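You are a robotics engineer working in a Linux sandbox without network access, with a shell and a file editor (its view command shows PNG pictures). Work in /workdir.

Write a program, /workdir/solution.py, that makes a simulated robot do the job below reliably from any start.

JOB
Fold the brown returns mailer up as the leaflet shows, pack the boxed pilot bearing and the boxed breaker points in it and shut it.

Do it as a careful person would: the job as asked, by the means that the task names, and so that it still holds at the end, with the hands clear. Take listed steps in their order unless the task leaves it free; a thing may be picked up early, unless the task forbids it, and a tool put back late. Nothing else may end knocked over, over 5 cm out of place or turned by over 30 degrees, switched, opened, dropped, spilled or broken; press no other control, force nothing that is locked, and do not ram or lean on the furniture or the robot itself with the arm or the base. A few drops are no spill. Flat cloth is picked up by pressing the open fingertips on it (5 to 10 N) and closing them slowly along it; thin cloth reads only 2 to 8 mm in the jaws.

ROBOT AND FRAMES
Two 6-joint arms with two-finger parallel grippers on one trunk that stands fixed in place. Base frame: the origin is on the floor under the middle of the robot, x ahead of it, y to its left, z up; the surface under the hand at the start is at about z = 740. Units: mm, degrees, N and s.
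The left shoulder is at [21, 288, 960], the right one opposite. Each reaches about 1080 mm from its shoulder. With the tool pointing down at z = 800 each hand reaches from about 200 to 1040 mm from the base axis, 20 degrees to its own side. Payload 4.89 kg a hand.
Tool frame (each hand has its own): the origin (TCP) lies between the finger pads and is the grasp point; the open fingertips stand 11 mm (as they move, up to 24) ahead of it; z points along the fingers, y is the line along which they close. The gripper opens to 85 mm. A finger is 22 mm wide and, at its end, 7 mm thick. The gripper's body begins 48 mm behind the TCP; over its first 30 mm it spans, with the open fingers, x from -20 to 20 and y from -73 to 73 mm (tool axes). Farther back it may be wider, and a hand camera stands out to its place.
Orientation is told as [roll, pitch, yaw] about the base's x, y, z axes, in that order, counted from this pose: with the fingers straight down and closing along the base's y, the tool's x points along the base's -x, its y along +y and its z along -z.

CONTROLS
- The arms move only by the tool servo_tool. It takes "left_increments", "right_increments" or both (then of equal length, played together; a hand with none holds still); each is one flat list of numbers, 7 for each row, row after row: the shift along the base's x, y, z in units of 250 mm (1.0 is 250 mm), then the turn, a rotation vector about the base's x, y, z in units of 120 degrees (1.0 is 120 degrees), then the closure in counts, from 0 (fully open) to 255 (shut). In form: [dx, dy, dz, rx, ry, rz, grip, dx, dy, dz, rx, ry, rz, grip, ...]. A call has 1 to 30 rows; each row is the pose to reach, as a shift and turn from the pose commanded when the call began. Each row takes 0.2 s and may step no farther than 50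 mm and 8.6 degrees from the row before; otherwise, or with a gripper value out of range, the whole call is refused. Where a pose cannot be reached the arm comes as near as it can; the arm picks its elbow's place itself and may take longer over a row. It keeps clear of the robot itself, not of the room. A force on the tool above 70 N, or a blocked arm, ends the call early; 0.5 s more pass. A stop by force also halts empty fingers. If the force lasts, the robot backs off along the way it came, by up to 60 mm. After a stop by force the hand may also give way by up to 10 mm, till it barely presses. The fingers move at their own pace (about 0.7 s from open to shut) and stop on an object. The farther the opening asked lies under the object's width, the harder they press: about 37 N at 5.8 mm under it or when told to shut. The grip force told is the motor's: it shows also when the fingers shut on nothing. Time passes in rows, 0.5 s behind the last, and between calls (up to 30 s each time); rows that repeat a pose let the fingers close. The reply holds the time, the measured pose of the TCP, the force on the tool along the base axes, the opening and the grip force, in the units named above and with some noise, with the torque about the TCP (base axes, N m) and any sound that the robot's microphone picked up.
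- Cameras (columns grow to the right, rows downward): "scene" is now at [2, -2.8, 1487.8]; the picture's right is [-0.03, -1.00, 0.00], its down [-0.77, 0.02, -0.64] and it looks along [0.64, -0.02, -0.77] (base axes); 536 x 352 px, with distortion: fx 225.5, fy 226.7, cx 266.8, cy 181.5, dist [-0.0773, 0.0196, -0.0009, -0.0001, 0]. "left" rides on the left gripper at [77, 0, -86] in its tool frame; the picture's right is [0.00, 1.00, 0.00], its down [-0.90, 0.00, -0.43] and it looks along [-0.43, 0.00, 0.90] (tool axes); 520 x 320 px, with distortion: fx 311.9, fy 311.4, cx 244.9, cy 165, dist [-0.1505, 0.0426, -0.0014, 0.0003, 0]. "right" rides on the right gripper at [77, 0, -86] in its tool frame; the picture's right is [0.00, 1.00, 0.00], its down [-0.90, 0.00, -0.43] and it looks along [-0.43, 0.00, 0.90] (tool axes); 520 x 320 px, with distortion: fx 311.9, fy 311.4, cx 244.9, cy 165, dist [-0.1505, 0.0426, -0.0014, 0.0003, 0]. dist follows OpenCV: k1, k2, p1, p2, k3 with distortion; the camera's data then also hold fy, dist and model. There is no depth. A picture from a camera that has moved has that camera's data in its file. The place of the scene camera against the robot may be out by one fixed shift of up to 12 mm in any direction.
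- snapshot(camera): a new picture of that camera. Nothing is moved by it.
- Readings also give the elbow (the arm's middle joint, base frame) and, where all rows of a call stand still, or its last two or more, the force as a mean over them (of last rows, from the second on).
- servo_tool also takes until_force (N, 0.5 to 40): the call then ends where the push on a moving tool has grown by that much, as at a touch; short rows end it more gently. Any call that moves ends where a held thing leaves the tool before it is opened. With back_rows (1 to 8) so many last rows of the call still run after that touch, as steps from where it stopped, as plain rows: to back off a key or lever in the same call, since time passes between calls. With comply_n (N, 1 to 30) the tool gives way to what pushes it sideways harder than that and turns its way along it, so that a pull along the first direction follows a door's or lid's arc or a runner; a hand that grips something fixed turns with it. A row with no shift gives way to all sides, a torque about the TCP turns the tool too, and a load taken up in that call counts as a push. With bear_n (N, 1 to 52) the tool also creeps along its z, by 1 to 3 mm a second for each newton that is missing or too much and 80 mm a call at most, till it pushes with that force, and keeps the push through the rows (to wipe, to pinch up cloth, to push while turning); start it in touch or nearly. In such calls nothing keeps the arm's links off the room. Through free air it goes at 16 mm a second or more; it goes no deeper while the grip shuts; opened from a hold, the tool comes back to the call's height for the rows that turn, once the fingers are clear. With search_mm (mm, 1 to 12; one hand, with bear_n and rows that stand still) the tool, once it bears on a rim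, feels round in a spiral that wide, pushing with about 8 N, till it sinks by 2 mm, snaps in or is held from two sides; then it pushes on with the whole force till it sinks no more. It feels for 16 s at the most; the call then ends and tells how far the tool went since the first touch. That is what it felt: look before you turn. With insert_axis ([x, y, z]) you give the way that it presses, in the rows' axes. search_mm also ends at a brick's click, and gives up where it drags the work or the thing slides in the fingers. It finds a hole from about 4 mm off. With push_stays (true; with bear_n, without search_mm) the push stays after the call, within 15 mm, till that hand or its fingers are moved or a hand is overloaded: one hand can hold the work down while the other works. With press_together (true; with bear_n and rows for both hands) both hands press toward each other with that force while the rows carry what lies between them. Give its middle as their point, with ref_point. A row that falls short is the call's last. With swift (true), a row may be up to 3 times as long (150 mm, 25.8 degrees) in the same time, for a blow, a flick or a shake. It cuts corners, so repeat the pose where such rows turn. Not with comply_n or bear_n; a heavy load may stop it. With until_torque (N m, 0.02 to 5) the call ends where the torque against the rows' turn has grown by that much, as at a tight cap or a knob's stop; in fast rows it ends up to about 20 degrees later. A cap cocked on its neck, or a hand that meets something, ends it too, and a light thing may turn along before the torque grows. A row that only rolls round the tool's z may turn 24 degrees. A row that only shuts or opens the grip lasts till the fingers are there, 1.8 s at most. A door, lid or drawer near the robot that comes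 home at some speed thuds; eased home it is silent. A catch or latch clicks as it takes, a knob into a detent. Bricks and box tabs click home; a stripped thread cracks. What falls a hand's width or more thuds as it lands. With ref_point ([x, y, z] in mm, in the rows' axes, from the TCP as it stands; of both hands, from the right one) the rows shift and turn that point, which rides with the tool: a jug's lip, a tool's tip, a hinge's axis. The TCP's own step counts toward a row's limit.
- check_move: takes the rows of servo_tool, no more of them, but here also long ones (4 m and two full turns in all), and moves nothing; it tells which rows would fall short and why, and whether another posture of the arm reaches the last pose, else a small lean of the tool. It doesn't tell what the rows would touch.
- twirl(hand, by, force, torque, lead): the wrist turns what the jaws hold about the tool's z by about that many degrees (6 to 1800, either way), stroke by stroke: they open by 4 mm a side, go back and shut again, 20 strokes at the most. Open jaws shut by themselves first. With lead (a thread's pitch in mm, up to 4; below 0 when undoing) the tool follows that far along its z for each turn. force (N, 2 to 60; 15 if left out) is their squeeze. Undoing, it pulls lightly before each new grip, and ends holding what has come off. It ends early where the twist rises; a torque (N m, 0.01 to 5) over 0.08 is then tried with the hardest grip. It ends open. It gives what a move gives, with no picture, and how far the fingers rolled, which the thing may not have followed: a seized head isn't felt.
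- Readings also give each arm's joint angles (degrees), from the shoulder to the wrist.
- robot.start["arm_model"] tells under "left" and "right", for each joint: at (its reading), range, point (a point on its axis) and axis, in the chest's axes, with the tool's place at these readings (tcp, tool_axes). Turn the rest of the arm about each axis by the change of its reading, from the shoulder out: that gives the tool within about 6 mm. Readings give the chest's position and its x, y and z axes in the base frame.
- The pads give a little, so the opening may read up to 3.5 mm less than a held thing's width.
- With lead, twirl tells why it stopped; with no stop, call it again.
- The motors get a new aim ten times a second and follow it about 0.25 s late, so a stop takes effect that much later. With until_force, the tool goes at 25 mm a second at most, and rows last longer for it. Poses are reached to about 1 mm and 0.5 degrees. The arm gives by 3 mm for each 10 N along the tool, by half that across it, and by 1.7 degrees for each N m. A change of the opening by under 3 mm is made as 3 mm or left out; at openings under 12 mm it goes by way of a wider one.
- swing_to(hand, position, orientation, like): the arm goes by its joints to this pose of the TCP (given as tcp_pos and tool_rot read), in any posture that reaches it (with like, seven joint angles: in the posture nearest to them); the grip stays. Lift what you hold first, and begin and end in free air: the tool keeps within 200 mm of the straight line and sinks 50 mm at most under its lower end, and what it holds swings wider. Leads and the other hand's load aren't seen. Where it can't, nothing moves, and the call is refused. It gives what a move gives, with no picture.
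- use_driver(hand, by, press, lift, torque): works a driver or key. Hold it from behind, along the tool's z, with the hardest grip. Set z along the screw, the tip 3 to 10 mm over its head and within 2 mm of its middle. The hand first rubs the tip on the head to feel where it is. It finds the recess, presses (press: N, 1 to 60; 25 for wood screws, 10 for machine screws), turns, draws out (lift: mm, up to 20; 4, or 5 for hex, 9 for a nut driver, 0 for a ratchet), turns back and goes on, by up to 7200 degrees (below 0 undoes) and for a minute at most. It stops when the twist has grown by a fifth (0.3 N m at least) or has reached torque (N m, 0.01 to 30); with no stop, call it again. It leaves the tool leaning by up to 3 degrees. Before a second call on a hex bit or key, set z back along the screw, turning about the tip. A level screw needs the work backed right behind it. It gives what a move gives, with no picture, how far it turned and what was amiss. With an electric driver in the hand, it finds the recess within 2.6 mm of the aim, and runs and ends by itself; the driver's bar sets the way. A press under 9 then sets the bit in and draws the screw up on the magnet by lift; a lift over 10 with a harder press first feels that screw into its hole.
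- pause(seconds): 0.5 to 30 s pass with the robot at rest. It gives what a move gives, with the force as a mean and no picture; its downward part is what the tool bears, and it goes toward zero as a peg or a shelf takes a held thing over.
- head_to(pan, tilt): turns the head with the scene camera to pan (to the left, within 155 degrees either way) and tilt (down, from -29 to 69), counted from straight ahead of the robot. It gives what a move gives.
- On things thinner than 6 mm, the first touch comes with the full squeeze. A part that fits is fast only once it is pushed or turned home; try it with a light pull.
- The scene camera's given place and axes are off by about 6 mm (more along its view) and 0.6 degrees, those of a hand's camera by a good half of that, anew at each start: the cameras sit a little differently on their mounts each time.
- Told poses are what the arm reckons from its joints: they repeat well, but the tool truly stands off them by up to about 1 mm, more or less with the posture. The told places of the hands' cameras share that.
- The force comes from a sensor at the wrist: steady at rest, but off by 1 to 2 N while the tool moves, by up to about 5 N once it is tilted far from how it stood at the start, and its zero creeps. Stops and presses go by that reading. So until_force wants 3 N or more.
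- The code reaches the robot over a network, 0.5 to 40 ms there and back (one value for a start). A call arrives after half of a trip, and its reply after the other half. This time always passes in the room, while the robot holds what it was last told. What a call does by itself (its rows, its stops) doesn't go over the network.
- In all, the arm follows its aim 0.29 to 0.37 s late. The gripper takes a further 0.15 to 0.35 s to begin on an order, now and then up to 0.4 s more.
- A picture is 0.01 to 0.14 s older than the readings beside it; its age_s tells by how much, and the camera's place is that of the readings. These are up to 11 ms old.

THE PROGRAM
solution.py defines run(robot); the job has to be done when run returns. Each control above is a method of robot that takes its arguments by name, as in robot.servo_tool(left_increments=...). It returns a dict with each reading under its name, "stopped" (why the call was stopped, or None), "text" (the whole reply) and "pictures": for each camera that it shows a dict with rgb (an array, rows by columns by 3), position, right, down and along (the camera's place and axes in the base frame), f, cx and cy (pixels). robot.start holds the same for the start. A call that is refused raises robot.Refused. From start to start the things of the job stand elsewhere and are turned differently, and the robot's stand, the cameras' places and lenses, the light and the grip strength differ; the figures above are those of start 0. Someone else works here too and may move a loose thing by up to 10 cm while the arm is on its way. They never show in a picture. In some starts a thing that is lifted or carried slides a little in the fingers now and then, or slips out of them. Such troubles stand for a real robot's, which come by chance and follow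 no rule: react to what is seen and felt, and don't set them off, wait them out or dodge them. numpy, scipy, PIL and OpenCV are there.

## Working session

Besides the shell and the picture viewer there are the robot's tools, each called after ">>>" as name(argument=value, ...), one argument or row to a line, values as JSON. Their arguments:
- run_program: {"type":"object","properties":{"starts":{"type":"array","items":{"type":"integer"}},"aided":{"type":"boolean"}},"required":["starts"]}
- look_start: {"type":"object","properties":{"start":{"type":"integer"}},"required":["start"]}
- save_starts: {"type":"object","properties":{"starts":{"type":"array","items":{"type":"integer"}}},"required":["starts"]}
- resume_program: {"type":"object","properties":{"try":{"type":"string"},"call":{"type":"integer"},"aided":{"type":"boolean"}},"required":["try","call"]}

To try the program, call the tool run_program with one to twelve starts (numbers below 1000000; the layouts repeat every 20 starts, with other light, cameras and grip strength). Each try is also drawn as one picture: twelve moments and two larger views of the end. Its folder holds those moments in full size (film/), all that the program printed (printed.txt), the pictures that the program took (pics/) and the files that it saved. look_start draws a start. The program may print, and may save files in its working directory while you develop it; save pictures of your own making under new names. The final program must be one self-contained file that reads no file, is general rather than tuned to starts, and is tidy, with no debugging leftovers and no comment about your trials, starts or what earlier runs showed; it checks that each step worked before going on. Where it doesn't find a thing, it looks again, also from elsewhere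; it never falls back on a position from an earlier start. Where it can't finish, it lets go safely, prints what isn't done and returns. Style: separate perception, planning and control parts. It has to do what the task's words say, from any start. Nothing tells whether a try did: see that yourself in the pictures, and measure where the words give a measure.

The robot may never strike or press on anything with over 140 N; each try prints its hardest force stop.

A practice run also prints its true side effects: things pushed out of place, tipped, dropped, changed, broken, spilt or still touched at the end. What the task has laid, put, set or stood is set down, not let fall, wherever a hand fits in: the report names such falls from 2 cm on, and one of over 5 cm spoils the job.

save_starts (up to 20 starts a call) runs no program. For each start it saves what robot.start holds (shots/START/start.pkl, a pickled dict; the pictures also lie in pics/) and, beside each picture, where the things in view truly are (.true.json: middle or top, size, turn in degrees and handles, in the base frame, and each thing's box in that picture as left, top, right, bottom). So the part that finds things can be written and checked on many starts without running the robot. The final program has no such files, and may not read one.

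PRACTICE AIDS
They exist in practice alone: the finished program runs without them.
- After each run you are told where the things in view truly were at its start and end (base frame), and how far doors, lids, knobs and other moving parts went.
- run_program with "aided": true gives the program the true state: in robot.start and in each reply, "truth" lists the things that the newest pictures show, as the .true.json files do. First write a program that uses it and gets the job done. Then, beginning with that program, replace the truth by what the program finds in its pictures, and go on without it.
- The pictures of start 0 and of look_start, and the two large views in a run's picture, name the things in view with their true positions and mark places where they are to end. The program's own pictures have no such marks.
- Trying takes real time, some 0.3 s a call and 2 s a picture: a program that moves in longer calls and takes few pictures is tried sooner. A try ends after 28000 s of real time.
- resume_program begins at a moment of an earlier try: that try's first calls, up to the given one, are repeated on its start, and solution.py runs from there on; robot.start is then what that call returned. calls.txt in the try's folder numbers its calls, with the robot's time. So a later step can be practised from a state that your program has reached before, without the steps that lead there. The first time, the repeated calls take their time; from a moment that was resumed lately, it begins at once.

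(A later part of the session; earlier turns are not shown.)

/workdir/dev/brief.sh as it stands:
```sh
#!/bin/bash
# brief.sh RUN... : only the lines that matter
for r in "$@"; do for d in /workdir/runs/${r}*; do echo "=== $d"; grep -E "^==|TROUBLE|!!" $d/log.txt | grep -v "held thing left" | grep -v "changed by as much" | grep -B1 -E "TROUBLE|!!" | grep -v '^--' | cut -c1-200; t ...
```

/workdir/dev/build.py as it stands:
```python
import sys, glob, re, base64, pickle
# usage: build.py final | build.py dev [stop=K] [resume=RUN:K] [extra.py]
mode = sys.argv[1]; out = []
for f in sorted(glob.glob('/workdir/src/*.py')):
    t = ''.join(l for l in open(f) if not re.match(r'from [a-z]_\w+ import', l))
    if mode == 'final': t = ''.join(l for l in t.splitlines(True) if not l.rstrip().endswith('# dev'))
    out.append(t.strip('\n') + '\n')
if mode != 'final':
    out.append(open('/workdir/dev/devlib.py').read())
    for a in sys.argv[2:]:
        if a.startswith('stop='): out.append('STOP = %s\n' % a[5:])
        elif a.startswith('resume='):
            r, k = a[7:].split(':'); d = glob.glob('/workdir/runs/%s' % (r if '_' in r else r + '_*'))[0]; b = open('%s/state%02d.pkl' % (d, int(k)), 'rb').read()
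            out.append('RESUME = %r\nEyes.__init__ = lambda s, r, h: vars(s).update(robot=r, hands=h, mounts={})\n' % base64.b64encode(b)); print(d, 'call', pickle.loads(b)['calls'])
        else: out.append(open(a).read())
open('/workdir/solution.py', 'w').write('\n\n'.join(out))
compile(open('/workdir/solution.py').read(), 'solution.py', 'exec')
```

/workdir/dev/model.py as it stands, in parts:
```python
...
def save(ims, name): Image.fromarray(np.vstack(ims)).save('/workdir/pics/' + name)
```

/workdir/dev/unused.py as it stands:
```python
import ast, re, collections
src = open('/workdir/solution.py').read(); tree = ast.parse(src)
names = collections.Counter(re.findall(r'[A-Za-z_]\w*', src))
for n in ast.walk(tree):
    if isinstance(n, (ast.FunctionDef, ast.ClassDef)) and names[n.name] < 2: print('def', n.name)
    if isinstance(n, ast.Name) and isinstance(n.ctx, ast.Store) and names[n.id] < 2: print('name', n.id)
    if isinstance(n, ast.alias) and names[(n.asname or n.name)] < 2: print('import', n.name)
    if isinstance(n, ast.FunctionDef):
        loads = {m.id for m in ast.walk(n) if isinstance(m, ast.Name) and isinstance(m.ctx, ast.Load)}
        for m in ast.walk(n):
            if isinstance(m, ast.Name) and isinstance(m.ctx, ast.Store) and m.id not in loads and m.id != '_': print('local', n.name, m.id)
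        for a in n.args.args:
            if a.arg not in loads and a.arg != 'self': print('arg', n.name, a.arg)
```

>>> run_program(
  starts=[115,116],
)

```text
start 115: the program ran to its end; ended at 437 s after 265 calls; force stops 0; side effects: none; picture: runs/060_start115/film.png
truly, at the start (base frame, mm): brown returns mailer middle [577.0, -28.0, 741.0], turned -81.0 degrees; boxed pilot bearing middle [700.0, 332.0, 749.0], turned 51.0 degrees; brown returns mailer inside top [581.0, -28.0, 743.0], turned -81.0 degrees; boxed breaker points middle [668.0, -335.0, 749.0], turned 153.0 degrees; brown returns mailer right inner wall middle [608.0, -215.0, 741.0], turned to -0.0 degrees (shut 90.0, open 0.0); brown returns mailer right wall top middle [602.0, -181.0, 741.0], turned to -0.0 degrees (shut 90.0, open 0.0); brown returns mailer right outer wall middle [596.0, -147.0, 741.0], turned to -0.0 degrees (shut 90.0, open 0.0); brown returns mailer left inner wall middle [546.0, 158.0, 741.0], turned to -0.0 degrees (shut 90.0, open 0.0); brown returns mailer right back ear middle [675.0, -121.0, 741.0], turned to 0.0 degrees (shut 90.0, open 0.0); brown returns mailer left wall top middle [551.0, 124.0, 741.0], turned to -0.0 degrees (shut 90.0, open 0.0); brown returns mailer right front ear middle [514.0, -148.0, 741.0], turned to -0.0 degrees (shut 90.0, open 0.0); brown returns mailer right lid wing middle [755.0, -100.0, 741.0], turned to 0.0 degrees (shut 90.0, open 0.0); brown returns mailer left outer wall middle [557.0, 90.0, 741.0], turned to -0.0 degrees (shut 90.0, open 0.0); brown returns mailer left back ear middle [640.0, 91.0, 741.0], turned to 0.0 degrees (shut 90.0, open 0.0); brown returns mailer left front ear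 middle [479.0, 64.0, 741.0], turned to -0.0 degrees (shut 90.0, open 0.0); brown returns mailer back wall middle [659.0, -15.0, 741.0], turned to -0.0 degrees (shut 90.0, open 0.0)
truly, at the end (base frame, mm): brown returns mailer left wall top middle [578.0, 88.0, 804.0], turned to 92.2 degrees (shut 90.0, open 0.0); brown returns mailer right wall top middle [577.0, -82.0, 804.0], turned to 91.6 degrees (shut 90.0, open 0.0); brown returns mailer left lid wing middle [579.0, 80.0, 779.0], turned to 89.0 degrees (shut 90.0, open 0.0); brown returns mailer right lid wing middle [578.0, -75.0, 779.0], turned to 89.0 degrees (shut 90.0, open 0.0); brown returns mailer left outer wall middle [578.0, 91.0, 773.0], turned to 89.6 degrees (shut 90.0, open 0.0); brown returns mailer right outer wall middle [577.0, -86.0, 773.0], turned to 89.6 degrees (shut 90.0, open 0.0); brown returns mailer left inner wall middle [578.0, 84.0, 774.0], turned to 87.1 degrees (shut 90.0, open 0.0); brown returns mailer right inner wall middle [577.0, -79.0, 774.0], turned to 87.7 degrees (shut 90.0, open 0.0); brown returns mailer lid middle [578.0, 3.0, 802.0], turned to 91.5 degrees (shut 90.0, open 0.0); brown returns mailer back wall middle [628.0, 3.0, 773.0], turned to 91.1 degrees (shut 90.0, open 0.0); brown returns mailer front wall middle [525.0, 3.0, 773.0], turned to 89.2 degrees (shut 90.0, open 0.0)
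truly, parts that move: brown returns mailer right inner wall turns from 90 (shut) to 0 (open) degrees: -0 at the start, -0.2 to 109.1 on the way, 87.7 at the end; brown returns mailer right wall top turns from 90 (shut) to 0 (open) degrees: -0 at the start, -0 to 98.2 on the way, 91.6 at the end; brown returns mailer right outer wall turns from 90 (shut) to 0 (open) degrees: -0 at the start, -0 to 90.4 on the way, 89.6 at the end; brown returns mailer left inner wall turns from 90 (shut) to 0 (open) degrees: -0 at the start, -0 to 109.1 on the way, 87.1 at the end; brown returns mailer right back ear turns from 90 (shut) to 0 (open) degrees: 0 at the start, -54.6 to 160.8 on the way, 89.4 at the end; brown returns mailer left wall top turns from 90 (shut) to 0 (open) degrees: -0 at the start, -0 to 98.8 on the way, 92.2 at the end; brown returns mailer right front ear turns from 90 (shut) to 0 (open) degrees: -0 at the start, -0 to 171.2 on the way, 89.5 at the end; brown returns mailer right lid wing turns from 90 (shut) to 0 (open) degrees: 0 at the start, 0 to 168.3 on the way, 89 at the end
The mailer is folded, packed and shut.

start 116: the program ran to its end; ended at 480 s after 308 calls; force stops 0; side effects: none; picture: runs/060_start116/film.png
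truly, at the start (base frame, mm): brown returns mailer middle [495.0, 93.0, 741.0], turned -110.0 degrees; boxed pilot bearing middle [621.0, 462.0, 749.0], turned 70.0 degrees; brown returns mailer inside top [499.0, 92.0, 743.0], turned -110.0 degrees; boxed breaker points middle [625.0, -217.0, 749.0], turned -151.0 degrees; brown returns mailer right back ear middle [535.0, -36.0, 741.0], turned to 0.0 degrees (shut 90.0, open 0.0); brown returns mailer right inner wall middle [431.0, -85.0, 741.0], turned to -0.0 degrees (shut 90.0, open 0.0); brown returns mailer right lid wing middle [616.0, -57.0, 741.0], turned to 0.0 degrees (shut 90.0, open 0.0); brown returns mailer left inner wall middle [559.0, 271.0, 741.0], turned to -0.0 degrees (shut 90.0, open 0.0); brown returns mailer right wall top middle [442.0, -53.0, 741.0], turned to -0.0 degrees (shut 90.0, open 0.0); brown returns mailer left wall top middle [547.0, 239.0, 741.0], turned to -0.0 degrees (shut 90.0, open 0.0); brown returns mailer right outer wall middle [454.0, -20.0, 741.0], turned to -0.0 degrees (shut 90.0, open 0.0); brown returns mailer left front ear middle [454.0, 222.0, 741.0], turned to -0.0 degrees (shut 90.0, open 0.0); brown returns mailer left outer wall middle [535.0, 206.0, 741.0], turned to -0.0 degrees (shut 90.0, open 0.0); brown returns mailer lid middle [650.0, 37.0, 741.0], turned to -0.0 degrees (shut 90.0, open 0.0); brown returns mailer back wall middle [573.0, 65.0, 741.0], turned to -0.0 degrees (shut 90.0, open 0.0); brown returns mailer right front ear middle [382.0, 19.0, 741.0], turned to -0.0 degrees (shut 90.0, open 0.0)
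truly, at the end (base frame, mm): brown returns mailer left wall top middle [567.0, 95.0, 804.0], turned to 91.7 degrees (shut 90.0, open 0.0); brown returns mailer right wall top middle [576.0, -75.0, 804.0], turned to 93.5 degrees (shut 90.0, open 0.0); brown returns mailer left lid wing middle [569.0, 87.0, 779.0], turned to 89.0 degrees (shut 90.0, open 0.0); brown returns mailer right lid wing middle [577.0, -68.0, 779.0], turned to 89.0 degrees (shut 90.0, open 0.0); brown returns mailer left outer wall middle [566.0, 98.0, 773.0], turned to 89.6 degrees (shut 90.0, open 0.0); brown returns mailer right outer wall middle [576.0, -79.0, 773.0], turned to 89.6 degrees (shut 90.0, open 0.0); brown returns mailer left inner wall middle [567.0, 91.0, 774.0], turned to 87.7 degrees (shut 90.0, open 0.0); brown returns mailer right inner wall middle [576.0, -72.0, 773.0], turned to 85.8 degrees (shut 90.0, open 0.0); brown returns mailer lid middle [572.0, 10.0, 802.0], turned to 91.5 degrees (shut 90.0, open 0.0); brown returns mailer back wall middle [622.0, 12.0, 773.0], turned to 91.1 degrees (shut 90.0, open 0.0); brown returns mailer front wall middle [520.0, 7.0, 773.0], turned to 89.2 degrees (shut 90.0, open 0.0); mailer leaflet middle [972.0, 115.0, 873.0], turned -100.0 degrees
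truly, parts that move: brown returns mailer right back ear turns from 90 (shut) to 0 (open) degrees: 0 at the start, -55.5 to 164 on the way, 89.4 at the end; brown returns mailer right inner wall turns from 90 (shut) to 0 (open) degrees: -0 at the start, -0.3 to 109.4 on the way, 85.8 at the end; brown returns mailer right lid wing turns from 90 (shut) to 0 (open) degrees: 0 at the start, 0 to 166 on the way, 89 at the end; brown returns mailer left inner wall turns from 90 (shut) to 0 (open) degrees: -0 at the start, -0 to 109.7 on the way, 87.7 at the end; brown returns mailer right wall top turns from 90 (shut) to 0 (open) degrees: -0 at the start, -0 to 98.1 on the way, 93.5 at the end; brown returns mailer left wall top turns from 90 (shut) to 0 (open) degrees: -0 at the start, -0 to 98 on the way, 91.7 at the end; brown returns mailer right outer wall turns from 90 (shut) to 0 (open) degrees: -0 at the start, -0 to 90.4 on the way, 89.6 at the end; brown returns mailer left front ear turns from 90 (shut) to 0 (open) degrees: -0 at the start, -0 to 168 on the way, 89.4 at the end
The mailer is folded, packed and shut.
```

```bash
cd /workdir; cp solution.py dev/final_060.py; cp -r src dev/src_060; ls runs/060_start115/film runs/060_start115/pics | tail -30; python3 - <<'EOF'
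from PIL import Image
import glob
ims=[]
for r in ('060_start115','060_start116'):
    fs=sorted(glob.glob(f'/workdir/runs/{r}/pics/*.png'))
    row=[Image.open(f).resize((520,320)) for f in fs[-6:-5]+fs[-2:]]
    ims.append(row)
W=Image.new('RGB',(1560,640))
for j,row in enumerate(ims):
    for i,im in enumerate(row): W.paste(im,(520*i,320*j))
W.save('/tmp/e.png')
EOF
python3 dev/build.py dev
```

```text
221_left.json
221_left.png
223_left.json
223_left.png
227_scene.json
227_scene.png
228_right.json
228_right.png
237_scene.json
237_scene.png
238_left.json
238_left.png
250_scene.json
250_scene.png
251_left.json
251_left.png
252_right.json
252_right.png
263_scene.json
263_scene.png
264_left.json
264_left.png
265_right.json
265_right.png
295_scene.json
295_scene.png
296_left.json
296_left.png
297_right.json
297_right.png
```

View /tmp/e.png

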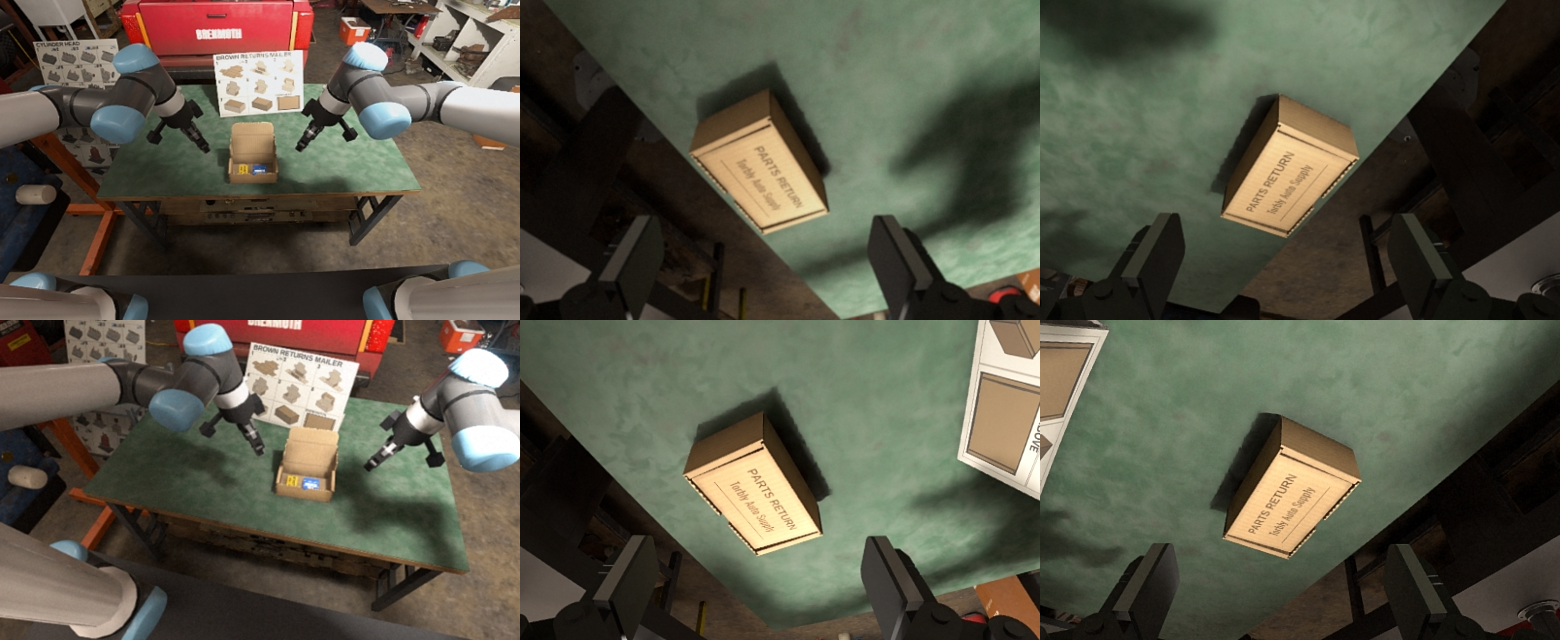

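>>> run_program(
  starts=[117,118,119,120,129,130],
  aided=true,
)

```text
start 117: the program ran to its end; ended at 486 s after 294 calls; force stops 0; side effects: none; picture: runs/061_start117/film.png
truly, at the start (base frame, mm): brown returns mailer middle [659.0, -85.0, 741.0], turned -87.0 degrees; boxed pilot bearing middle [654.0, 281.0, 749.0], turned 104.0 degrees; brown returns mailer inside top [663.0, -85.0, 743.0], turned -87.0 degrees; boxed breaker points middle [731.0, -444.0, 749.0], turned 55.0 degrees; brown returns mailer right front ear middle [583.0, -197.0, 741.0], turned to -0.0 degrees (shut 90.0, open 0.0); brown returns mailer left inner wall middle [650.0, 103.0, 741.0], turned to -0.0 degrees (shut 90.0, open 0.0); brown returns mailer right inner wall middle [668.0, -274.0, 741.0], turned to -0.0 degrees (shut 90.0, open 0.0); brown returns mailer right wall top middle [666.0, -240.0, 741.0], turned to -0.0 degrees (shut 90.0, open 0.0); brown returns mailer right outer wall middle [665.0, -205.0, 741.0], turned to -0.0 degrees (shut 90.0, open 0.0); brown returns mailer left wall top middle [651.0, 69.0, 741.0], turned to -0.0 degrees (shut 90.0, open 0.0); brown returns mailer left outer wall middle [653.0, 35.0, 741.0], turned to -0.0 degrees (shut 90.0, open 0.0); brown returns mailer front wall middle [576.0, -89.0, 741.0], turned to 0.0 degrees (shut 90.0, open 0.0); brown returns mailer left back ear middle [735.0, 26.0, 741.0], turned to 0.0 degrees (shut 90.0, open 0.0); brown returns mailer left front ear middle [572.0, 18.0, 741.0], turned to -0.0 degrees (shut 90.0, open 0.0); brown returns mailer left lid wing middle [818.0, 23.0, 741.0], turned to 0.0 degrees (shut 90.0, open 0.0); brown returns mailer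 right back ear middle [746.0, -189.0, 741.0], turned to 0.0 degrees (shut 90.0, open 0.0)
truly, at the end (base frame, mm): brown returns mailer left wall top middle [572.0, 91.0, 804.0], turned to 91.8 degrees (shut 90.0, open 0.0); brown returns mailer right wall top middle [575.0, -79.0, 804.0], turned to 93.1 degrees (shut 90.0, open 0.0); brown returns mailer left lid wing middle [573.0, 84.0, 779.0], turned to 89.0 degrees (shut 90.0, open 0.0); brown returns mailer right lid wing middle [576.0, -71.0, 779.0], turned to 89.0 degrees (shut 90.0, open 0.0); brown returns mailer left outer wall middle [571.0, 95.0, 773.0], turned to 89.6 degrees (shut 90.0, open 0.0); brown returns mailer left inner wall middle [572.0, 88.0, 774.0], turned to 87.5 degrees (shut 90.0, open 0.0); brown returns mailer right outer wall middle [575.0, -82.0, 773.0], turned to 89.6 degrees (shut 90.0, open 0.0); brown returns mailer right inner wall middle [575.0, -75.0, 773.0], turned to 86.3 degrees (shut 90.0, open 0.0); brown returns mailer lid middle [573.0, 6.0, 802.0], turned to 91.5 degrees (shut 90.0, open 0.0); brown returns mailer back wall middle [624.0, 7.0, 773.0], turned to 91.1 degrees (shut 90.0, open 0.0); brown returns mailer front wall middle [521.0, 5.0, 773.0], turned to 89.3 degrees (shut 90.0, open 0.0); mailer leaflet middle [1058.0, -106.0, 873.0], turned -81.0 degrees
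truly, parts that move: brown returns mailer right front ear turns from 90 (shut) to 0 (open) degrees: -0 at the start, -0 to 168.5 on the way, 89.4 at the end; brown returns mailer left inner wall turns from 90 (shut) to 0 (open) degrees: -0 at the start, -0.1 to 109.5 on the way, 87.5 at the end; brown returns mailer right inner wall turns from 90 (shut) to 0 (open) degrees: -0 at the start, -0.2 to 109.2 on the way, 86.3 at the end; brown returns mailer right wall top turns from 90 (shut) to 0 (open) degrees: -0 at the start, -0 to 98.2 on the way, 93.1 at the end; brown returns mailer right outer wall turns from 90 (shut) to 0 (open) degrees: -0 at the start, -0 to 90.4 on the way, 89.6 at the end; brown returns mailer left wall top turns from 90 (shut) to 0 (open) degrees: -0 at the start, -0 to 98.2 on the way, 91.8 at the end; brown returns mailer left outer wall turns from 90 (shut) to 0 (open) degrees: -0 at the start, -0.1 to 90.4 on the way, 89.6 at the end; brown returns mailer front wall turns from 90 (shut) to 0 (open) degrees: 0 at the start, 0 to 89.7 on the way, 89.3 at the end
Could not raise the front wall: the front wall was missed
The mailer is folded, packed and shut.

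start 118: the program ran to its end; ended at 478 s after 273 calls; force stops 0; side effects: none; picture: runs/061_start118/film.png
truly, at the start (base frame, mm): brown returns mailer middle [579.0, -6.0, 741.0], turned -78.0 degrees; boxed pilot bearing middle [692.0, 248.0, 749.0], turned -22.0 degrees; brown returns mailer inside top [583.0, -5.0, 743.0], turned -78.0 degrees; boxed breaker points middle [616.0, -333.0, 749.0], turned 131.0 degrees; brown returns mailer left inner wall middle [539.0, 179.0, 741.0], turned to -0.0 degrees (shut 90.0, open 0.0); brown returns mailer right inner wall middle [619.0, -191.0, 741.0], turned to -0.0 degrees (shut 90.0, open 0.0); brown returns mailer left wall top middle [547.0, 145.0, 741.0], turned to -0.0 degrees (shut 90.0, open 0.0); brown returns mailer left outer wall middle [554.0, 111.0, 741.0], turned to -0.0 degrees (shut 90.0, open 0.0); brown returns mailer right wall top middle [612.0, -157.0, 741.0], turned to -0.0 degrees (shut 90.0, open 0.0); brown returns mailer left front ear middle [477.0, 82.0, 741.0], turned to -0.0 degrees (shut 90.0, open 0.0); brown returns mailer left back ear middle [636.0, 116.0, 741.0], turned to 0.0 degrees (shut 90.0, open 0.0); brown returns mailer right outer wall middle [605.0, -123.0, 741.0], turned to -0.0 degrees (shut 90.0, open 0.0); brown returns mailer right back ear middle [682.0, -94.0, 741.0], turned to 0.0 degrees (shut 90.0, open 0.0); brown returns mailer right lid wing middle [761.0, -69.0, 741.0], turned to 0.0 degrees (shut 90.0, open 0.0); brown returns mailer left lid wing middle [719.0, 126.0, 741.0], turned to 0.0 degrees (shut 90.0, open 0.0); brown returns mailer right front ear middle [522.0, -128.0, 741.0], turned to -0.0 degrees (shut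 90.0, open 0.0)
truly, at the end (base frame, mm): brown returns mailer left wall top middle [564.0, 92.0, 804.0], turned to 91.7 degrees (shut 90.0, open 0.0); brown returns mailer right wall top middle [572.0, -78.0, 804.0], turned to 93.1 degrees (shut 90.0, open 0.0); brown returns mailer left lid wing middle [566.0, 84.0, 779.0], turned to 89.0 degrees (shut 90.0, open 0.0); brown returns mailer right lid wing middle [573.0, -71.0, 779.0], turned to 89.0 degrees (shut 90.0, open 0.0); brown returns mailer left outer wall middle [564.0, 95.0, 773.0], turned to 89.6 degrees (shut 90.0, open 0.0); brown returns mailer right outer wall middle [572.0, -82.0, 773.0], turned to 89.6 degrees (shut 90.0, open 0.0); brown returns mailer left inner wall middle [564.0, 88.0, 774.0], turned to 87.6 degrees (shut 90.0, open 0.0); brown returns mailer right inner wall middle [572.0, -75.0, 773.0], turned to 86.2 degrees (shut 90.0, open 0.0); brown returns mailer lid middle [568.0, 7.0, 802.0], turned to 91.5 degrees (shut 90.0, open 0.0); brown returns mailer back wall middle [619.0, 9.0, 773.0], turned to 91.1 degrees (shut 90.0, open 0.0); brown returns mailer front wall middle [516.0, 4.0, 773.0], turned to 89.2 degrees (shut 90.0, open 0.0); mailer leaflet middle [1004.0, 51.0, 873.0], turned -92.0 degrees
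truly, parts that move: brown returns mailer left inner wall turns from 90 (shut) to 0 (open) degrees: -0 at the start, -0 to 109.7 on the way, 87.6 at the end; brown returns mailer right inner wall turns from 90 (shut) to 0 (open) degrees: -0 at the start, -0 to 109.2 on the way, 86.2 at the end; brown returns mailer left wall top turns from 90 (shut) to 0 (open) degrees: -0 at the start, -0 to 98 on the way, 91.7 at the end; brown returns mailer left outer wall turns from 90 (shut) to 0 (open) degrees: -0 at the start, -0 to 90.4 on the way, 89.6 at the end; brown returns mailer right wall top turns from 90 (shut) to 0 (open) degrees: -0 at the start, -0 to 99.2 on the way, 93.1 at the end; brown returns mailer left front ear turns from 90 (shut) to 0 (open) degrees: -0 at the start, -0 to 172 on the way, 89.4 at the end; brown returns mailer left back ear turns from 90 (shut) to 0 (open) degrees: 0 at the start, -49.8 to 158.8 on the way, 90 at the end; brown returns mailer right outer wall turns from 90 (shut) to 0 (open) degrees: -0 at the start, -0 to 90.4 on the way, 89.6 at the end
The mailer is folded, packed and shut.

start 119: the program ran to its end; ended at 493 s after 342 calls; force stops 0; side effects: none; picture: runs/061_start119/film.png
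truly, at the start (base frame, mm): brown returns mailer middle [567.0, 134.0, 741.0], turned -85.0 degrees; boxed pilot bearing middle [659.0, 397.0, 749.0], turned -29.0 degrees; brown returns mailer inside top [571.0, 135.0, 743.0], turned -85.0 degrees; boxed breaker points middle [645.0, -291.0, 749.0], turned -96.0 degrees; brown returns mailer right inner wall middle [582.0, -54.0, 741.0], turned to -0.0 degrees (shut 90.0, open 0.0); brown returns mailer right wall top middle [579.0, -20.0, 741.0], turned to -0.0 degrees (shut 90.0, open 0.0); brown returns mailer right outer wall middle [576.0, 15.0, 741.0], turned to -0.0 degrees (shut 90.0, open 0.0); brown returns mailer right front ear middle [494.0, 21.0, 741.0], turned to -0.0 degrees (shut 90.0, open 0.0); brown returns mailer right back ear middle [657.0, 34.0, 741.0], turned to 0.0 degrees (shut 90.0, open 0.0); brown returns mailer left inner wall middle [552.0, 323.0, 741.0], turned to -0.0 degrees (shut 90.0, open 0.0); brown returns mailer left wall top middle [554.0, 289.0, 741.0], turned to -0.0 degrees (shut 90.0, open 0.0); brown returns mailer left back ear middle [639.0, 248.0, 741.0], turned to 0.0 degrees (shut 90.0, open 0.0); brown returns mailer left outer wall middle [557.0, 254.0, 741.0], turned to -0.0 degrees (shut 90.0, open 0.0); brown returns mailer left lid wing middle [723.0, 247.0, 741.0], turned to 0.0 degrees (shut 90.0, open 0.0); brown returns mailer left front ear middle [477.0, 235.0, 741.0], turned to -0.0 degrees (shut 90.0, open 0.0); brown returns mailer right lid wing middle [739.0, 48.0, 741.0], turned to 0.0 degrees (shut 90.0, open 0.0)
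truly, at the end (base frame, mm): brown returns mailer left wall top middle [575.0, 88.0, 804.0], turned to 92.2 degrees (shut 90.0, open 0.0); brown returns mailer right wall top middle [577.0, -82.0, 804.0], turned to 92.9 degrees (shut 90.0, open 0.0); brown returns mailer left lid wing middle [577.0, 80.0, 779.0], turned to 89.0 degrees (shut 90.0, open 0.0); brown returns mailer left outer wall middle [575.0, 91.0, 773.0], turned to 89.6 degrees (shut 90.0, open 0.0); brown returns mailer right lid wing middle [578.0, -75.0, 779.0], turned to 89.0 degrees (shut 90.0, open 0.0); brown returns mailer left inner wall middle [575.0, 84.0, 774.0], turned to 87.1 degrees (shut 90.0, open 0.0); brown returns mailer right outer wall middle [577.0, -86.0, 773.0], turned to 89.6 degrees (shut 90.0, open 0.0); brown returns mailer right inner wall middle [577.0, -79.0, 774.0], turned to 86.5 degrees (shut 90.0, open 0.0); brown returns mailer lid middle [576.0, 3.0, 802.0], turned to 91.5 degrees (shut 90.0, open 0.0); brown returns mailer back wall middle [627.0, 3.0, 773.0], turned to 91.1 degrees (shut 90.0, open 0.0); brown returns mailer front wall middle [524.0, 2.0, 773.0], turned to 89.2 degrees (shut 90.0, open 0.0); mailer leaflet middle [1013.0, -13.0, 873.0], turned -101.0 degrees
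truly, parts that move: brown returns mailer right inner wall turns from 90 (shut) to 0 (open) degrees: -0 at the start, -0.1 to 108.7 on the way, 86.5 at the end; brown returns mailer right wall top turns from 90 (shut) to 0 (open) degrees: -0 at the start, -0 to 98.5 on the way, 92.9 at the end; brown returns mailer right outer wall turns from 90 (shut) to 0 (open) degrees: -0 at the start, -0 to 90.4 on the way, 89.6 at the end; brown returns mailer right front ear turns from 90 (shut) to 0 (open) degrees: -0 at the start, -0 to 167.2 on the way, 89.4 at the end; brown returns mailer right back ear turns from 90 (shut) to 0 (open) degrees: 0 at the start, -49 to 162.7 on the way, 89.4 at the end; brown returns mailer left inner wall turns from 90 (shut) to 0 (open) degrees: -0 at the start, -0 to 109.6 on the way, 87.1 at the end; brown returns mailer left wall top turns from 90 (shut) to 0 (open) degrees: -0 at the start, -0 to 98.3 on the way, 92.2 at the end; brown returns mailer left back ear turns from 90 (shut) to 0 (open) degrees: 0 at the start, -49 to 166.6 on the way, 89.7 at the end
Could not raise the front wall: the mailer does not come straight
The mailer is folded, packed and shut.

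start 120: the program ran to its end; ended at 490 s after 292 calls; force stops 0; side effects: none; picture: runs/061_start120/film.png
truly, at the start (base frame, mm): brown returns mailer middle [596.0, -83.0, 741.0], turned -93.0 degrees; boxed pilot bearing middle [670.0, 227.0, 749.0], turned -128.0 degrees; brown returns mailer inside top [600.0, -83.0, 743.0], turned -93.0 degrees; boxed breaker points middle [590.0, -372.0, 749.0], turned -87.0 degrees; brown returns mailer right inner wall middle [586.0, -271.0, 741.0], turned to -0.0 degrees (shut 90.0, open 0.0); brown returns mailer left inner wall middle [606.0, 106.0, 741.0], turned to -0.0 degrees (shut 90.0, open 0.0); brown returns mailer left wall top middle [604.0, 72.0, 741.0], turned to -0.0 degrees (shut 90.0, open 0.0); brown returns mailer left front ear middle [520.0, 29.0, 741.0], turned to -0.0 degrees (shut 90.0, open 0.0); brown returns mailer left outer wall middle [602.0, 37.0, 741.0], turned to -0.0 degrees (shut 90.0, open 0.0); brown returns mailer right wall top middle [587.0, -237.0, 741.0], turned to -0.0 degrees (shut 90.0, open 0.0); brown returns mailer right back ear middle [671.0, -194.0, 741.0], turned to 0.0 degrees (shut 90.0, open 0.0); brown returns mailer right outer wall middle [589.0, -203.0, 741.0], turned to -0.0 degrees (shut 90.0, open 0.0); brown returns mailer left back ear middle [683.0, 20.0, 741.0], turned to 0.0 degrees (shut 90.0, open 0.0); brown returns mailer right lid wing middle [754.0, -191.0, 741.0], turned to 0.0 degrees (shut 90.0, open 0.0); brown returns mailer front wall middle [513.0, -78.0, 741.0], turned to 0.0 degrees (shut 90.0, open 0.0); brown returns mailer right front ear middle [508.0, -186.0, 741.0], turned to -0.0 degrees (shut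 90.0, open 0.0)
truly, at the end (base frame, mm): brown returns mailer left wall top middle [569.0, 89.0, 804.0], turned to 91.0 degrees (shut 90.0, open 0.0); brown returns mailer right wall top middle [572.0, -81.0, 804.0], turned to 93.3 degrees (shut 90.0, open 0.0); brown returns mailer left lid wing middle [571.0, 81.0, 779.0], turned to 89.0 degrees (shut 90.0, open 0.0); brown returns mailer right lid wing middle [573.0, -74.0, 779.0], turned to 89.0 degrees (shut 90.0, open 0.0); brown returns mailer left outer wall middle [569.0, 92.0, 773.0], turned to 89.6 degrees (shut 90.0, open 0.0); brown returns mailer right outer wall middle [572.0, -85.0, 773.0], turned to 89.6 degrees (shut 90.0, open 0.0); brown returns mailer left inner wall middle [570.0, 85.0, 774.0], turned to 88.3 degrees (shut 90.0, open 0.0); brown returns mailer right inner wall middle [572.0, -78.0, 773.0], turned to 86.1 degrees (shut 90.0, open 0.0); brown returns mailer lid middle [571.0, 4.0, 802.0], turned to 91.5 degrees (shut 90.0, open 0.0); brown returns mailer back wall middle [621.0, 4.0, 773.0], turned to 91.1 degrees (shut 90.0, open 0.0); brown returns mailer front wall middle [519.0, 3.0, 773.0], turned to 89.3 degrees (shut 90.0, open 0.0); mailer leaflet middle [1004.0, 77.0, 873.0], turned -75.0 degrees
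truly, parts that move: brown returns mailer right inner wall turns from 90 (shut) to 0 (open) degrees: -0 at the start, -0.2 to 108.4 on the way, 86.1 at the end; brown returns mailer left inner wall turns from 90 (shut) to 0 (open) degrees: -0 at the start, -0 to 109.9 on the way, 88.3 at the end; brown returns mailer left wall top turns from 90 (shut) to 0 (open) degrees: -0 at the start, -0 to 98.3 on the way, 91 at the end; brown returns mailer left front ear turns from 90 (shut) to 0 (open) degrees: -0 at the start, -0 to 170.2 on the way, 89.4 at the end; brown returns mailer left outer wall turns from 90 (shut) to 0 (open) degrees: -0 at the start, -0 to 90.4 on the way, 89.6 at the end; brown returns mailer right wall top turns from 90 (shut) to 0 (open) degrees: -0 at the start, -0 to 98.8 on the way, 93.3 at the end; brown returns mailer right back ear turns from 90 (shut) to 0 (open) degrees: 0 at the start, -52 to 162 on the way, 89.4 at the end; brown returns mailer right outer wall turns from 90 (shut) to 0 (open) degrees: -0 at the start, -0 to 90.4 on the way, 89.6 at the end
Could not pack the boxed breaker points: the part slipped out
The mailer is folded, packed and shut.

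start 129: the program ran to its end; ended at 448 s after 274 calls; force stops 0; side effects: none; picture: runs/061_start129/film.png
truly, at the start (base frame, mm): brown returns mailer middle [626.0, 7.0, 741.0], turned -147.0 degrees; boxed pilot bearing middle [691.0, 300.0, 749.0], turned 33.0 degrees; brown returns mailer inside top [628.0, 4.0, 743.0], turned -147.0 degrees; boxed breaker points middle [707.0, -319.0, 749.0], turned -25.0 degrees; brown returns mailer left front ear middle [672.0, 134.0, 741.0], turned to -0.0 degrees (shut 90.0, open 0.0); brown returns mailer right lid wing middle [631.0, -185.0, 741.0], turned to 0.0 degrees (shut 90.0, open 0.0); brown returns mailer left inner wall middle [784.0, 110.0, 741.0], turned to -0.0 degrees (shut 90.0, open 0.0); brown returns mailer left wall top middle [756.0, 92.0, 741.0], turned to -0.0 degrees (shut 90.0, open 0.0); brown returns mailer right back ear middle [580.0, -120.0, 741.0], turned to 0.0 degrees (shut 90.0, open 0.0); brown returns mailer left outer wall middle [726.0, 73.0, 741.0], turned to -0.0 degrees (shut 90.0, open 0.0); brown returns mailer tuck flap middle [757.0, -196.0, 741.0], turned to -0.0 degrees (shut 90.0, open 0.0); brown returns mailer lid middle [715.0, -131.0, 741.0], turned to -0.0 degrees (shut 90.0, open 0.0); brown returns mailer front wall middle [581.0, 77.0, 741.0], turned to 0.0 degrees (shut 90.0, open 0.0); brown returns mailer right inner wall middle [467.0, -95.0, 741.0], turned to -0.0 degrees (shut 90.0, open 0.0); brown returns mailer right wall top middle [496.0, -77.0, 741.0], turned to -0.0 degrees (shut 90.0, open 0.0); brown returns mailer right outer wall middle [525.0, -58.0, 741.0], turned to -0.0 degrees (shut 90.0, open 0.0)
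truly, at the end (base frame, mm): brown returns mailer left wall top middle [570.0, 90.0, 804.0], turned to 92.5 degrees (shut 90.0, open 0.0); brown returns mailer right wall top middle [572.0, -81.0, 804.0], turned to 92.5 degrees (shut 90.0, open 0.0); brown returns mailer left lid wing middle [571.0, 82.0, 779.0], turned to 89.0 degrees (shut 90.0, open 0.0); brown returns mailer left outer wall middle [570.0, 93.0, 773.0], turned to 89.6 degrees (shut 90.0, open 0.0); brown returns mailer right lid wing middle [573.0, -73.0, 779.0], turned to 89.0 degrees (shut 90.0, open 0.0); brown returns mailer left inner wall middle [570.0, 86.0, 774.0], turned to 86.9 degrees (shut 90.0, open 0.0); brown returns mailer right outer wall middle [572.0, -84.0, 773.0], turned to 89.6 degrees (shut 90.0, open 0.0); brown returns mailer right inner wall middle [572.0, -77.0, 774.0], turned to 86.8 degrees (shut 90.0, open 0.0); brown returns mailer lid middle [571.0, 4.0, 802.0], turned to 91.5 degrees (shut 90.0, open 0.0); brown returns mailer back wall middle [622.0, 5.0, 773.0], turned to 91.1 degrees (shut 90.0, open 0.0); brown returns mailer front wall middle [519.0, 4.0, 773.0], turned to 89.2 degrees (shut 90.0, open 0.0); mailer leaflet middle [1058.0, 149.0, 873.0], turned -85.0 degrees
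truly, parts that move: brown returns mailer left front ear turns from 90 (shut) to 0 (open) degrees: -0 at the start, -0 to 171.1 on the way, 89.4 at the end; brown returns mailer right lid wing turns from 90 (shut) to 0 (open) degrees: 0 at the start, 0 to 165.3 on the way, 89 at the end; brown returns mailer left inner wall turns from 90 (shut) to 0 (open) degrees: -0 at the start, -0 to 109.6 on the way, 86.9 at the end; brown returns mailer left wall top turns from 90 (shut) to 0 (open) degrees: -0 at the start, -0 to 98.4 on the way, 92.5 at the end; brown returns mailer right back ear turns from 90 (shut) to 0 (open) degrees: 0 at the start, -54.3 to 161.4 on the way, 89.4 at the end; brown returns mailer left outer wall turns from 90 (shut) to 0 (open) degrees: -0 at the start, -0 to 90.4 on the way, 89.6 at the end; brown returns mailer tuck flap turns from 90 (shut) to 0 (open) degrees: -0 at the start, -0.5 to 116.5 on the way, 88.1 at the end; brown returns mailer lid turns from 90 (shut) to 0 (open) degrees: -0 at the start, -32.9 to 91.5 on the way, 91.5 at the end
The mailer is folded, packed and shut.

start 130: the program ran to its end; ended at 471 s after 291 calls; force stops 0; side effects: none; picture: runs/061_start130/film.png
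truly, at the start (base frame, mm): brown returns mailer middle [687.0, -89.0, 741.0], turned -141.0 degrees; boxed pilot bearing middle [778.0, 253.0, 749.0], turned 79.0 degrees; brown returns mailer inside top [689.0, -92.0, 743.0], turned -141.0 degrees; boxed breaker points middle [728.0, -390.0, 749.0], turned 15.0 degrees; brown returns mailer left front ear middle [719.0, 42.0, 741.0], turned to -0.0 degrees (shut 90.0, open 0.0); brown returns mailer front wall middle [634.0, -25.0, 741.0], turned to 0.0 degrees (shut 90.0, open 0.0); brown returns mailer right front ear middle [552.0, -94.0, 741.0], turned to -0.0 degrees (shut 90.0, open 0.0); brown returns mailer left outer wall middle [780.0, -13.0, 741.0], turned to -0.0 degrees (shut 90.0, open 0.0); brown returns mailer left wall top middle [807.0, 9.0, 741.0], turned to -0.0 degrees (shut 90.0, open 0.0); brown returns mailer left inner wall middle [833.0, 30.0, 741.0], turned to -0.0 degrees (shut 90.0, open 0.0); brown returns mailer right outer wall middle [594.0, -165.0, 741.0], turned to -0.0 degrees (shut 90.0, open 0.0)
truly, at the end (base frame, mm): brown returns mailer left wall top middle [603.0, 85.0, 804.0], turned to 92.3 degrees (shut 90.0, open 0.0); brown returns mailer right wall top middle [600.0, -85.0, 804.0], turned to 92.3 degrees (shut 90.0, open 0.0); brown returns mailer left lid wing middle [604.0, 77.0, 779.0], turned to 89.0 degrees (shut 90.0, open 0.0); brown returns mailer right lid wing middle [601.0, -78.0, 779.0], turned to 89.1 degrees (shut 90.0, open 0.0); brown returns mailer left outer wall middle [603.0, 88.0, 773.0], turned to 89.6 degrees (shut 90.0, open 0.0); brown returns mailer right outer wall middle [600.0, -89.0, 773.0], turned to 89.6 degrees (shut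 90.0, open 0.0); brown returns mailer left inner wall middle [603.0, 81.0, 774.0], turned to 87.0 degrees (shut 90.0, open 0.0); brown returns mailer right inner wall middle [600.0, -82.0, 774.0], turned to 87.0 degrees (shut 90.0, open 0.0); brown returns mailer lid middle [602.0, 0.0, 802.0], turned to 91.5 degrees (shut 90.0, open 0.0); brown returns mailer back wall middle [652.0, -1.0, 773.0], turned to 91.1 degrees (shut 90.0, open 0.0); brown returns mailer front wall middle [549.0, 1.0, 773.0], turned to 89.2 degrees (shut 90.0, open 0.0)
truly, parts that move: brown returns mailer left front ear turns from 90 (shut) to 0 (open) degrees: -0 at the start, -0 to 166.6 on the way, 89.4 at the end; brown returns mailer front wall turns from 90 (shut) to 0 (open) degrees: 0 at the start, 0 to 89.8 on the way, 89.2 at the end; brown returns mailer right front ear turns from 90 (shut) to 0 (open) degrees: -0 at the start, -0 to 171.2 on the way, 89.4 at the end; brown returns mailer left outer wall turns from 90 (shut) to 0 (open) degrees: -0 at the start, -0 to 90.4 on the way, 89.6 at the end; brown returns mailer left wall top turns from 90 (shut) to 0 (open) degrees: -0 at the start, -0 to 99.2 on the way, 92.3 at the end; brown returns mailer left inner wall turns from 90 (shut) to 0 (open) degrees: -0 at the start, -0 to 109.6 on the way, 87 at the end; brown returns mailer right outer wall turns from 90 (shut) to 0 (open) degrees: -0 at the start, -0 to 90.4 on the way, 89.6 at the end; brown returns mailer right lid wing turns from 90 (shut) to 0 (open) degrees: 0 at the start, 0 to 170.2 on the way, 89.1 at the end
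The mailer is folded, packed and shut.
```

```bash
cd /workdir; dev/brief.sh 061 | cut -c1-260
```

```text
=== /workdir/runs/061_start117
== 2 raise the front wall (call 20)
  TROUBLE the front wall was missed t68 L[-4,1,29] w86.1 R[1,0,0] w0.0 | 616 -6 741 y1 t0
PRINT The mailer is folded, packed and shut.
=== /workdir/runs/061_start118
PRINT The mailer is folded, packed and shut.
=== /workdir/runs/061_start119
== 2 raise the front wall (call 20)
  TROUBLE the mailer does not come straight t60 L[0,0,0] w0.0 R[1,1,0] w0.0 | 565 47 742 y4 t0
PRINT The mailer is folded, packed and shut.
=== /workdir/runs/061_start120
== 8 pack the boxed breaker points (call 168)
  TROUBLE the part slipped out t322 L[2,1,0] w85.2 R[-1,0,-1] w0.0 | 570 1 741 y0 t0
PRINT The mailer is folded, packed and shut.
=== /workdir/runs/061_start129
PRINT The mailer is folded, packed and shut.
=== /workdir/runs/061_start130
PRINT The mailer is folded, packed and shut.
```

```bash
cd /workdir; for r in 117 119; do echo "#### $r"; sed -n '/^== 2/,/^== 3/p' runs/061_start$r/log.txt | grep -v share | cut -c1-230; done; echo "#### 120"; sed -n '/^== 8/,/^== 9/p' runs/061_start120/log.txt | grep -v share | cut -c1-230; grep -c "as was asked" runs/061*/log.txt
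```

```text
#### 117
== 2 raise the front wall (call 20)
  seen2 t0 658 -84 y2.8 err -0.5 +0.7 -0.2
  pressed   t32 L[-3,2,9] w0.0 R[-2,-1,10] w0.0 | 659 -85 741 y3 t0
  seen3 t0 658 -84 y2.8 err -0.6 +1.2 -0.2
  dragged   t38 L[-3,-2,9] w0.0 R[4,0,8] w0.0 | 615 -6 741 y1 t0
  seen4 t0 615 -5 y1.0 err -0.1 +1.2 +0.0
  seen5 t0 615 -6 y1.0 err -0.3 +0.4 +0.0
  bite 9.1  t49 L[-4,1,29] w86.1 R[-3,0,5] w61.9 | 616 -6 741 y1 t0
  bite 8.3  t50 L[-4,1,29] w86.1 R[-4,0,4] w61.9 | 616 -6 741 y1 t0
  bite 9.1  t51 L[-4,1,29] w86.1 R[-3,0,5] w61.5 | 616 -6 741 y1 t0
  lifted    t57 L[-4,1,29] w86.1 R[1,-1,-1] w60.9 | 616 -6 741 y1 t0
PRINT Could not raise the front wall: the front wall was missed
  TROUBLE the front wall was missed t68 L[-4,1,29] w86.1 R[1,0,0] w0.0 | 616 -6 741 y1 t0
  seen6 t0 616 -4 y1.2 err -0.2 +0.5 +0.2 front=-1/0
  seen7 t0 616 -3 y1.1 err -0.4 +1.1 +0.1 front=-1/0
      scan front 0 22
  seen8 t0 615 -4 y1.1 err -0.8 -0.0 +0.1 front=0/0
  bite 4.7  t90 L[-2,0,29] w86.1 R[-9,-1,1] w61.9 | 618 -4 741 y2 t0
  bite 3.3  t92 L[0,1,28] w86.1 R[-10,-2,1] w62.4 | 620 -3 741 y2 t0
  bite 1.4  t93 L[1,1,27] w86.3 R[-12,-1,0] w62.8 | 622 -3 741 y2 t0
  lifted    t97 L[13,-2,25] w86.3 R[-17,-4,5] w64.5 front=68 | 622 -3 741 y2 t0
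  holding   t106 L[0,3,26] w86.3 R[4,0,3] w3.6 front=45 | 622 -3 741 y2 t0
== 3 raise the back wall (call 81)
#### 119
== 2 raise the front wall (call 20)
  seen2 t0 568 134 y4.4 err +1.4 +0.2 -0.6
  pressed   t29 L[-2,0,12] w0.0 R[-2,-1,12] w0.0 | 567 134 741 y5 t0
  seen3 t0 569 135 y4.5 err +1.7 +1.0 -0.5
  !! stopped in row 2 (left hand): the force on the tool changed by as much as was asked; the commanded pose now lies on the row's line, as far along as the tool got
  dragged   t30 L[0,-1,0] w0.0 R[1,0,2] w0.0 | 567 131 741 y5 t0
  seen4 t0 569 131 y4.5 err +2.1 -0.3 -0.5
  seen5 t0 569 130 y4.4 err +1.9 -0.5 -0.6
  pressed   t38 L[-3,0,11] w0.0 R[-2,-2,11] w0.0 | 567 131 741 y5 t0
  seen6 t0 569 130 y4.4 err +2.2 -0.6 -0.6
  !! stopped in row 3 (left hand): the force on the tool changed by as much as was asked; the commanded pose now lies on the row's line, as far along as the tool got
  dragged   t40 L[0,-1,1] w0.0 R[1,-1,1] w0.0 | 567 114 741 y4 t0
  seen7 t0 569 114 y4.3 err +2.1 +0.4 +0.3
  seen8 t0 569 114 y4.3 err +2.2 -0.4 +0.3
  pressed   t47 L[-3,0,11] w0.0 R[-1,-2,11] w0.0 | 567 114 741 y4 t0
  seen9 t0 569 114 y4.2 err +2.4 -0.2 +0.2
  !! stopped in row 6 (left hand): the force on the tool changed by as much as was asked; the commanded pose now lies on the row's line, as far along as the tool got
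  dragged   t50 L[0,0,1] w0.0 R[0,0,1] w0.0 | 567 78 742 y4 t0
  seen10 t0 569 76 y4.2 err +1.7 -1.6 +0.2
  seen11 t0 568 77 y4.1 err +1.4 -1.3 +0.1
  pressed   t56 L[-2,0,12] w0.0 R[-2,-2,12] w0.0 | 567 78 741 y4 t0
  seen12 t0 569 78 y4.0 err +1.6 +0.1 +0.0
  !! stopped in row 4 (left hand): the force on the tool changed by as much as was asked; the commanded pose now lies on the row's line, as far along as the tool got
  dragged   t59 L[-3,-1,7] w0.0 R[-3,-2,9] w0.0 | 565 47 741 y4 t0
PRINT Could not raise the front wall: the mailer does not come straight
  TROUBLE the mailer does not come straight t60 L[0,0,0] w0.0 R[1,1,0] w0.0 | 565 47 742 y4 t0
  seen13 t0 566 46 y4.1 err +1.3 -1.1 +0.1
  seen14 t0 567 46 y3.9 err +2.0 -1.1 -0.1
  pressed   t76 L[-2,0,12] w0.0 R[-3,-2,12] w0.0 | 565 47 741 y4 t0
  seen15 t0 567 47 y3.8 err +2.2 -0.0 -0.2
  !! stopped in row 4 (left hand): the force on the tool changed by as much as was asked; the commanded pose now lies on the row's line, as far along as the tool got
  dragged   t78 L[0,-2,0] w0.0 R[0,0,2] w0.0 | 564 30 742 y4 t0
  seen16 t0 566 30 y3.7 err +2.0 -0.3 -0.3
  seen17 t0 566 29 y3.8 err +2.0 -1.1 -0.2
  pressed   t84 L[-2,0,13] w0.0 R[-2,-1,12] w0.0 | 564 30 741 y4 t0
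  seen18 t0 566 30 y3.7 err +2.0 -0.1 -0.3
  dragged   t88 L[-6,0,13] w0.0 R[6,0,11] w0.0 | 560 2 741 y1 t0
  seen19 t0 562 2 y0.3 err +1.5 +0.0 -0.7
  seen20 t0 561 2 y0.6 err +1.5 +0.4 -0.4
  bite 1.3  t99 L[-1,0,32] w86.0 R[-13,0,4] w63.9 | 562 3 741 y1 t0
  lifted    t103 L[4,-1,30] w86.0 R[-10,1,3] w63.2 front=70 | 563 3 741 y1 t0
  holding   t112 L[-1,-1,31] w86.0 R[1,2,4] w3.1 front=47 | 563 2 741 y1 t0
== 3 raise the back wall (call 130)
#### 120
== 8 pack the boxed breaker points (call 168)
  seen14 t0 569 1 y0.4 err -0.6 -0.3 +0.4 lid=-1/0
  yellow by scene 588 -436 y95  err -0.8 -2.0 +2
  yellow by right 590 -436 y93  err +0.7 -1.8 -0
  yellow by right 590 -436 y93  err +0.5 -1.8 +0
  picked    t317 L[2,1,0] w85.2 R[0,0,0] w36.0 | 570 1 741 y0 t0
  !! stopped in row 14 (right hand): the held thing left the tool; the commanded pose is now the measured one
PRINT Could not pack the boxed breaker points: the part slipped out
  TROUBLE the part slipped out t322 L[2,1,0] w85.2 R[-1,0,-1] w0.0 | 570 1 741 y0 t0
  seen15 t0 569 1 y0.4 err -0.6 -0.3 +0.4 lid=-1/0
  seen16 t0 569 1 y0.4 err -0.6 -0.2 +0.4 lid=-1/0
  yellow by scene 547 -251 y18  err -3.8 -1.0 -1
  yellow by right 551 -251 y19  err +0.1 -1.0 -0
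  yellow by right 551 -250 y20  err -0.3 -0.5 +1
  picked    t340 L[2,1,0] w85.2 R[-1,0,0] w36.0 | 570 1 741 y0 t0
  seen17 t0 570 1 y0.7 err -0.5 -0.2 +0.7 lid=-0/0
  down      t349 L[2,1,0] w85.2 R[-1,0,0] w36.0 | 570 1 742 y0 t0
  seen18 t0 570 0 y0.4 err +0.4 -0.8 +0.4 lid=-1/-1
  yellow by right 570 39 y179  err +0.3 +0.0 -1
== 9 pack the boxed pilot bearing (call 215)
runs/061_start117/log.txt:0
runs/061_start118/log.txt:0
runs/061_start119/log.txt:5
runs/061_start120/log.txt:0
runs/061_start129/log.txt:2
runs/061_start130/log.txt:1
```

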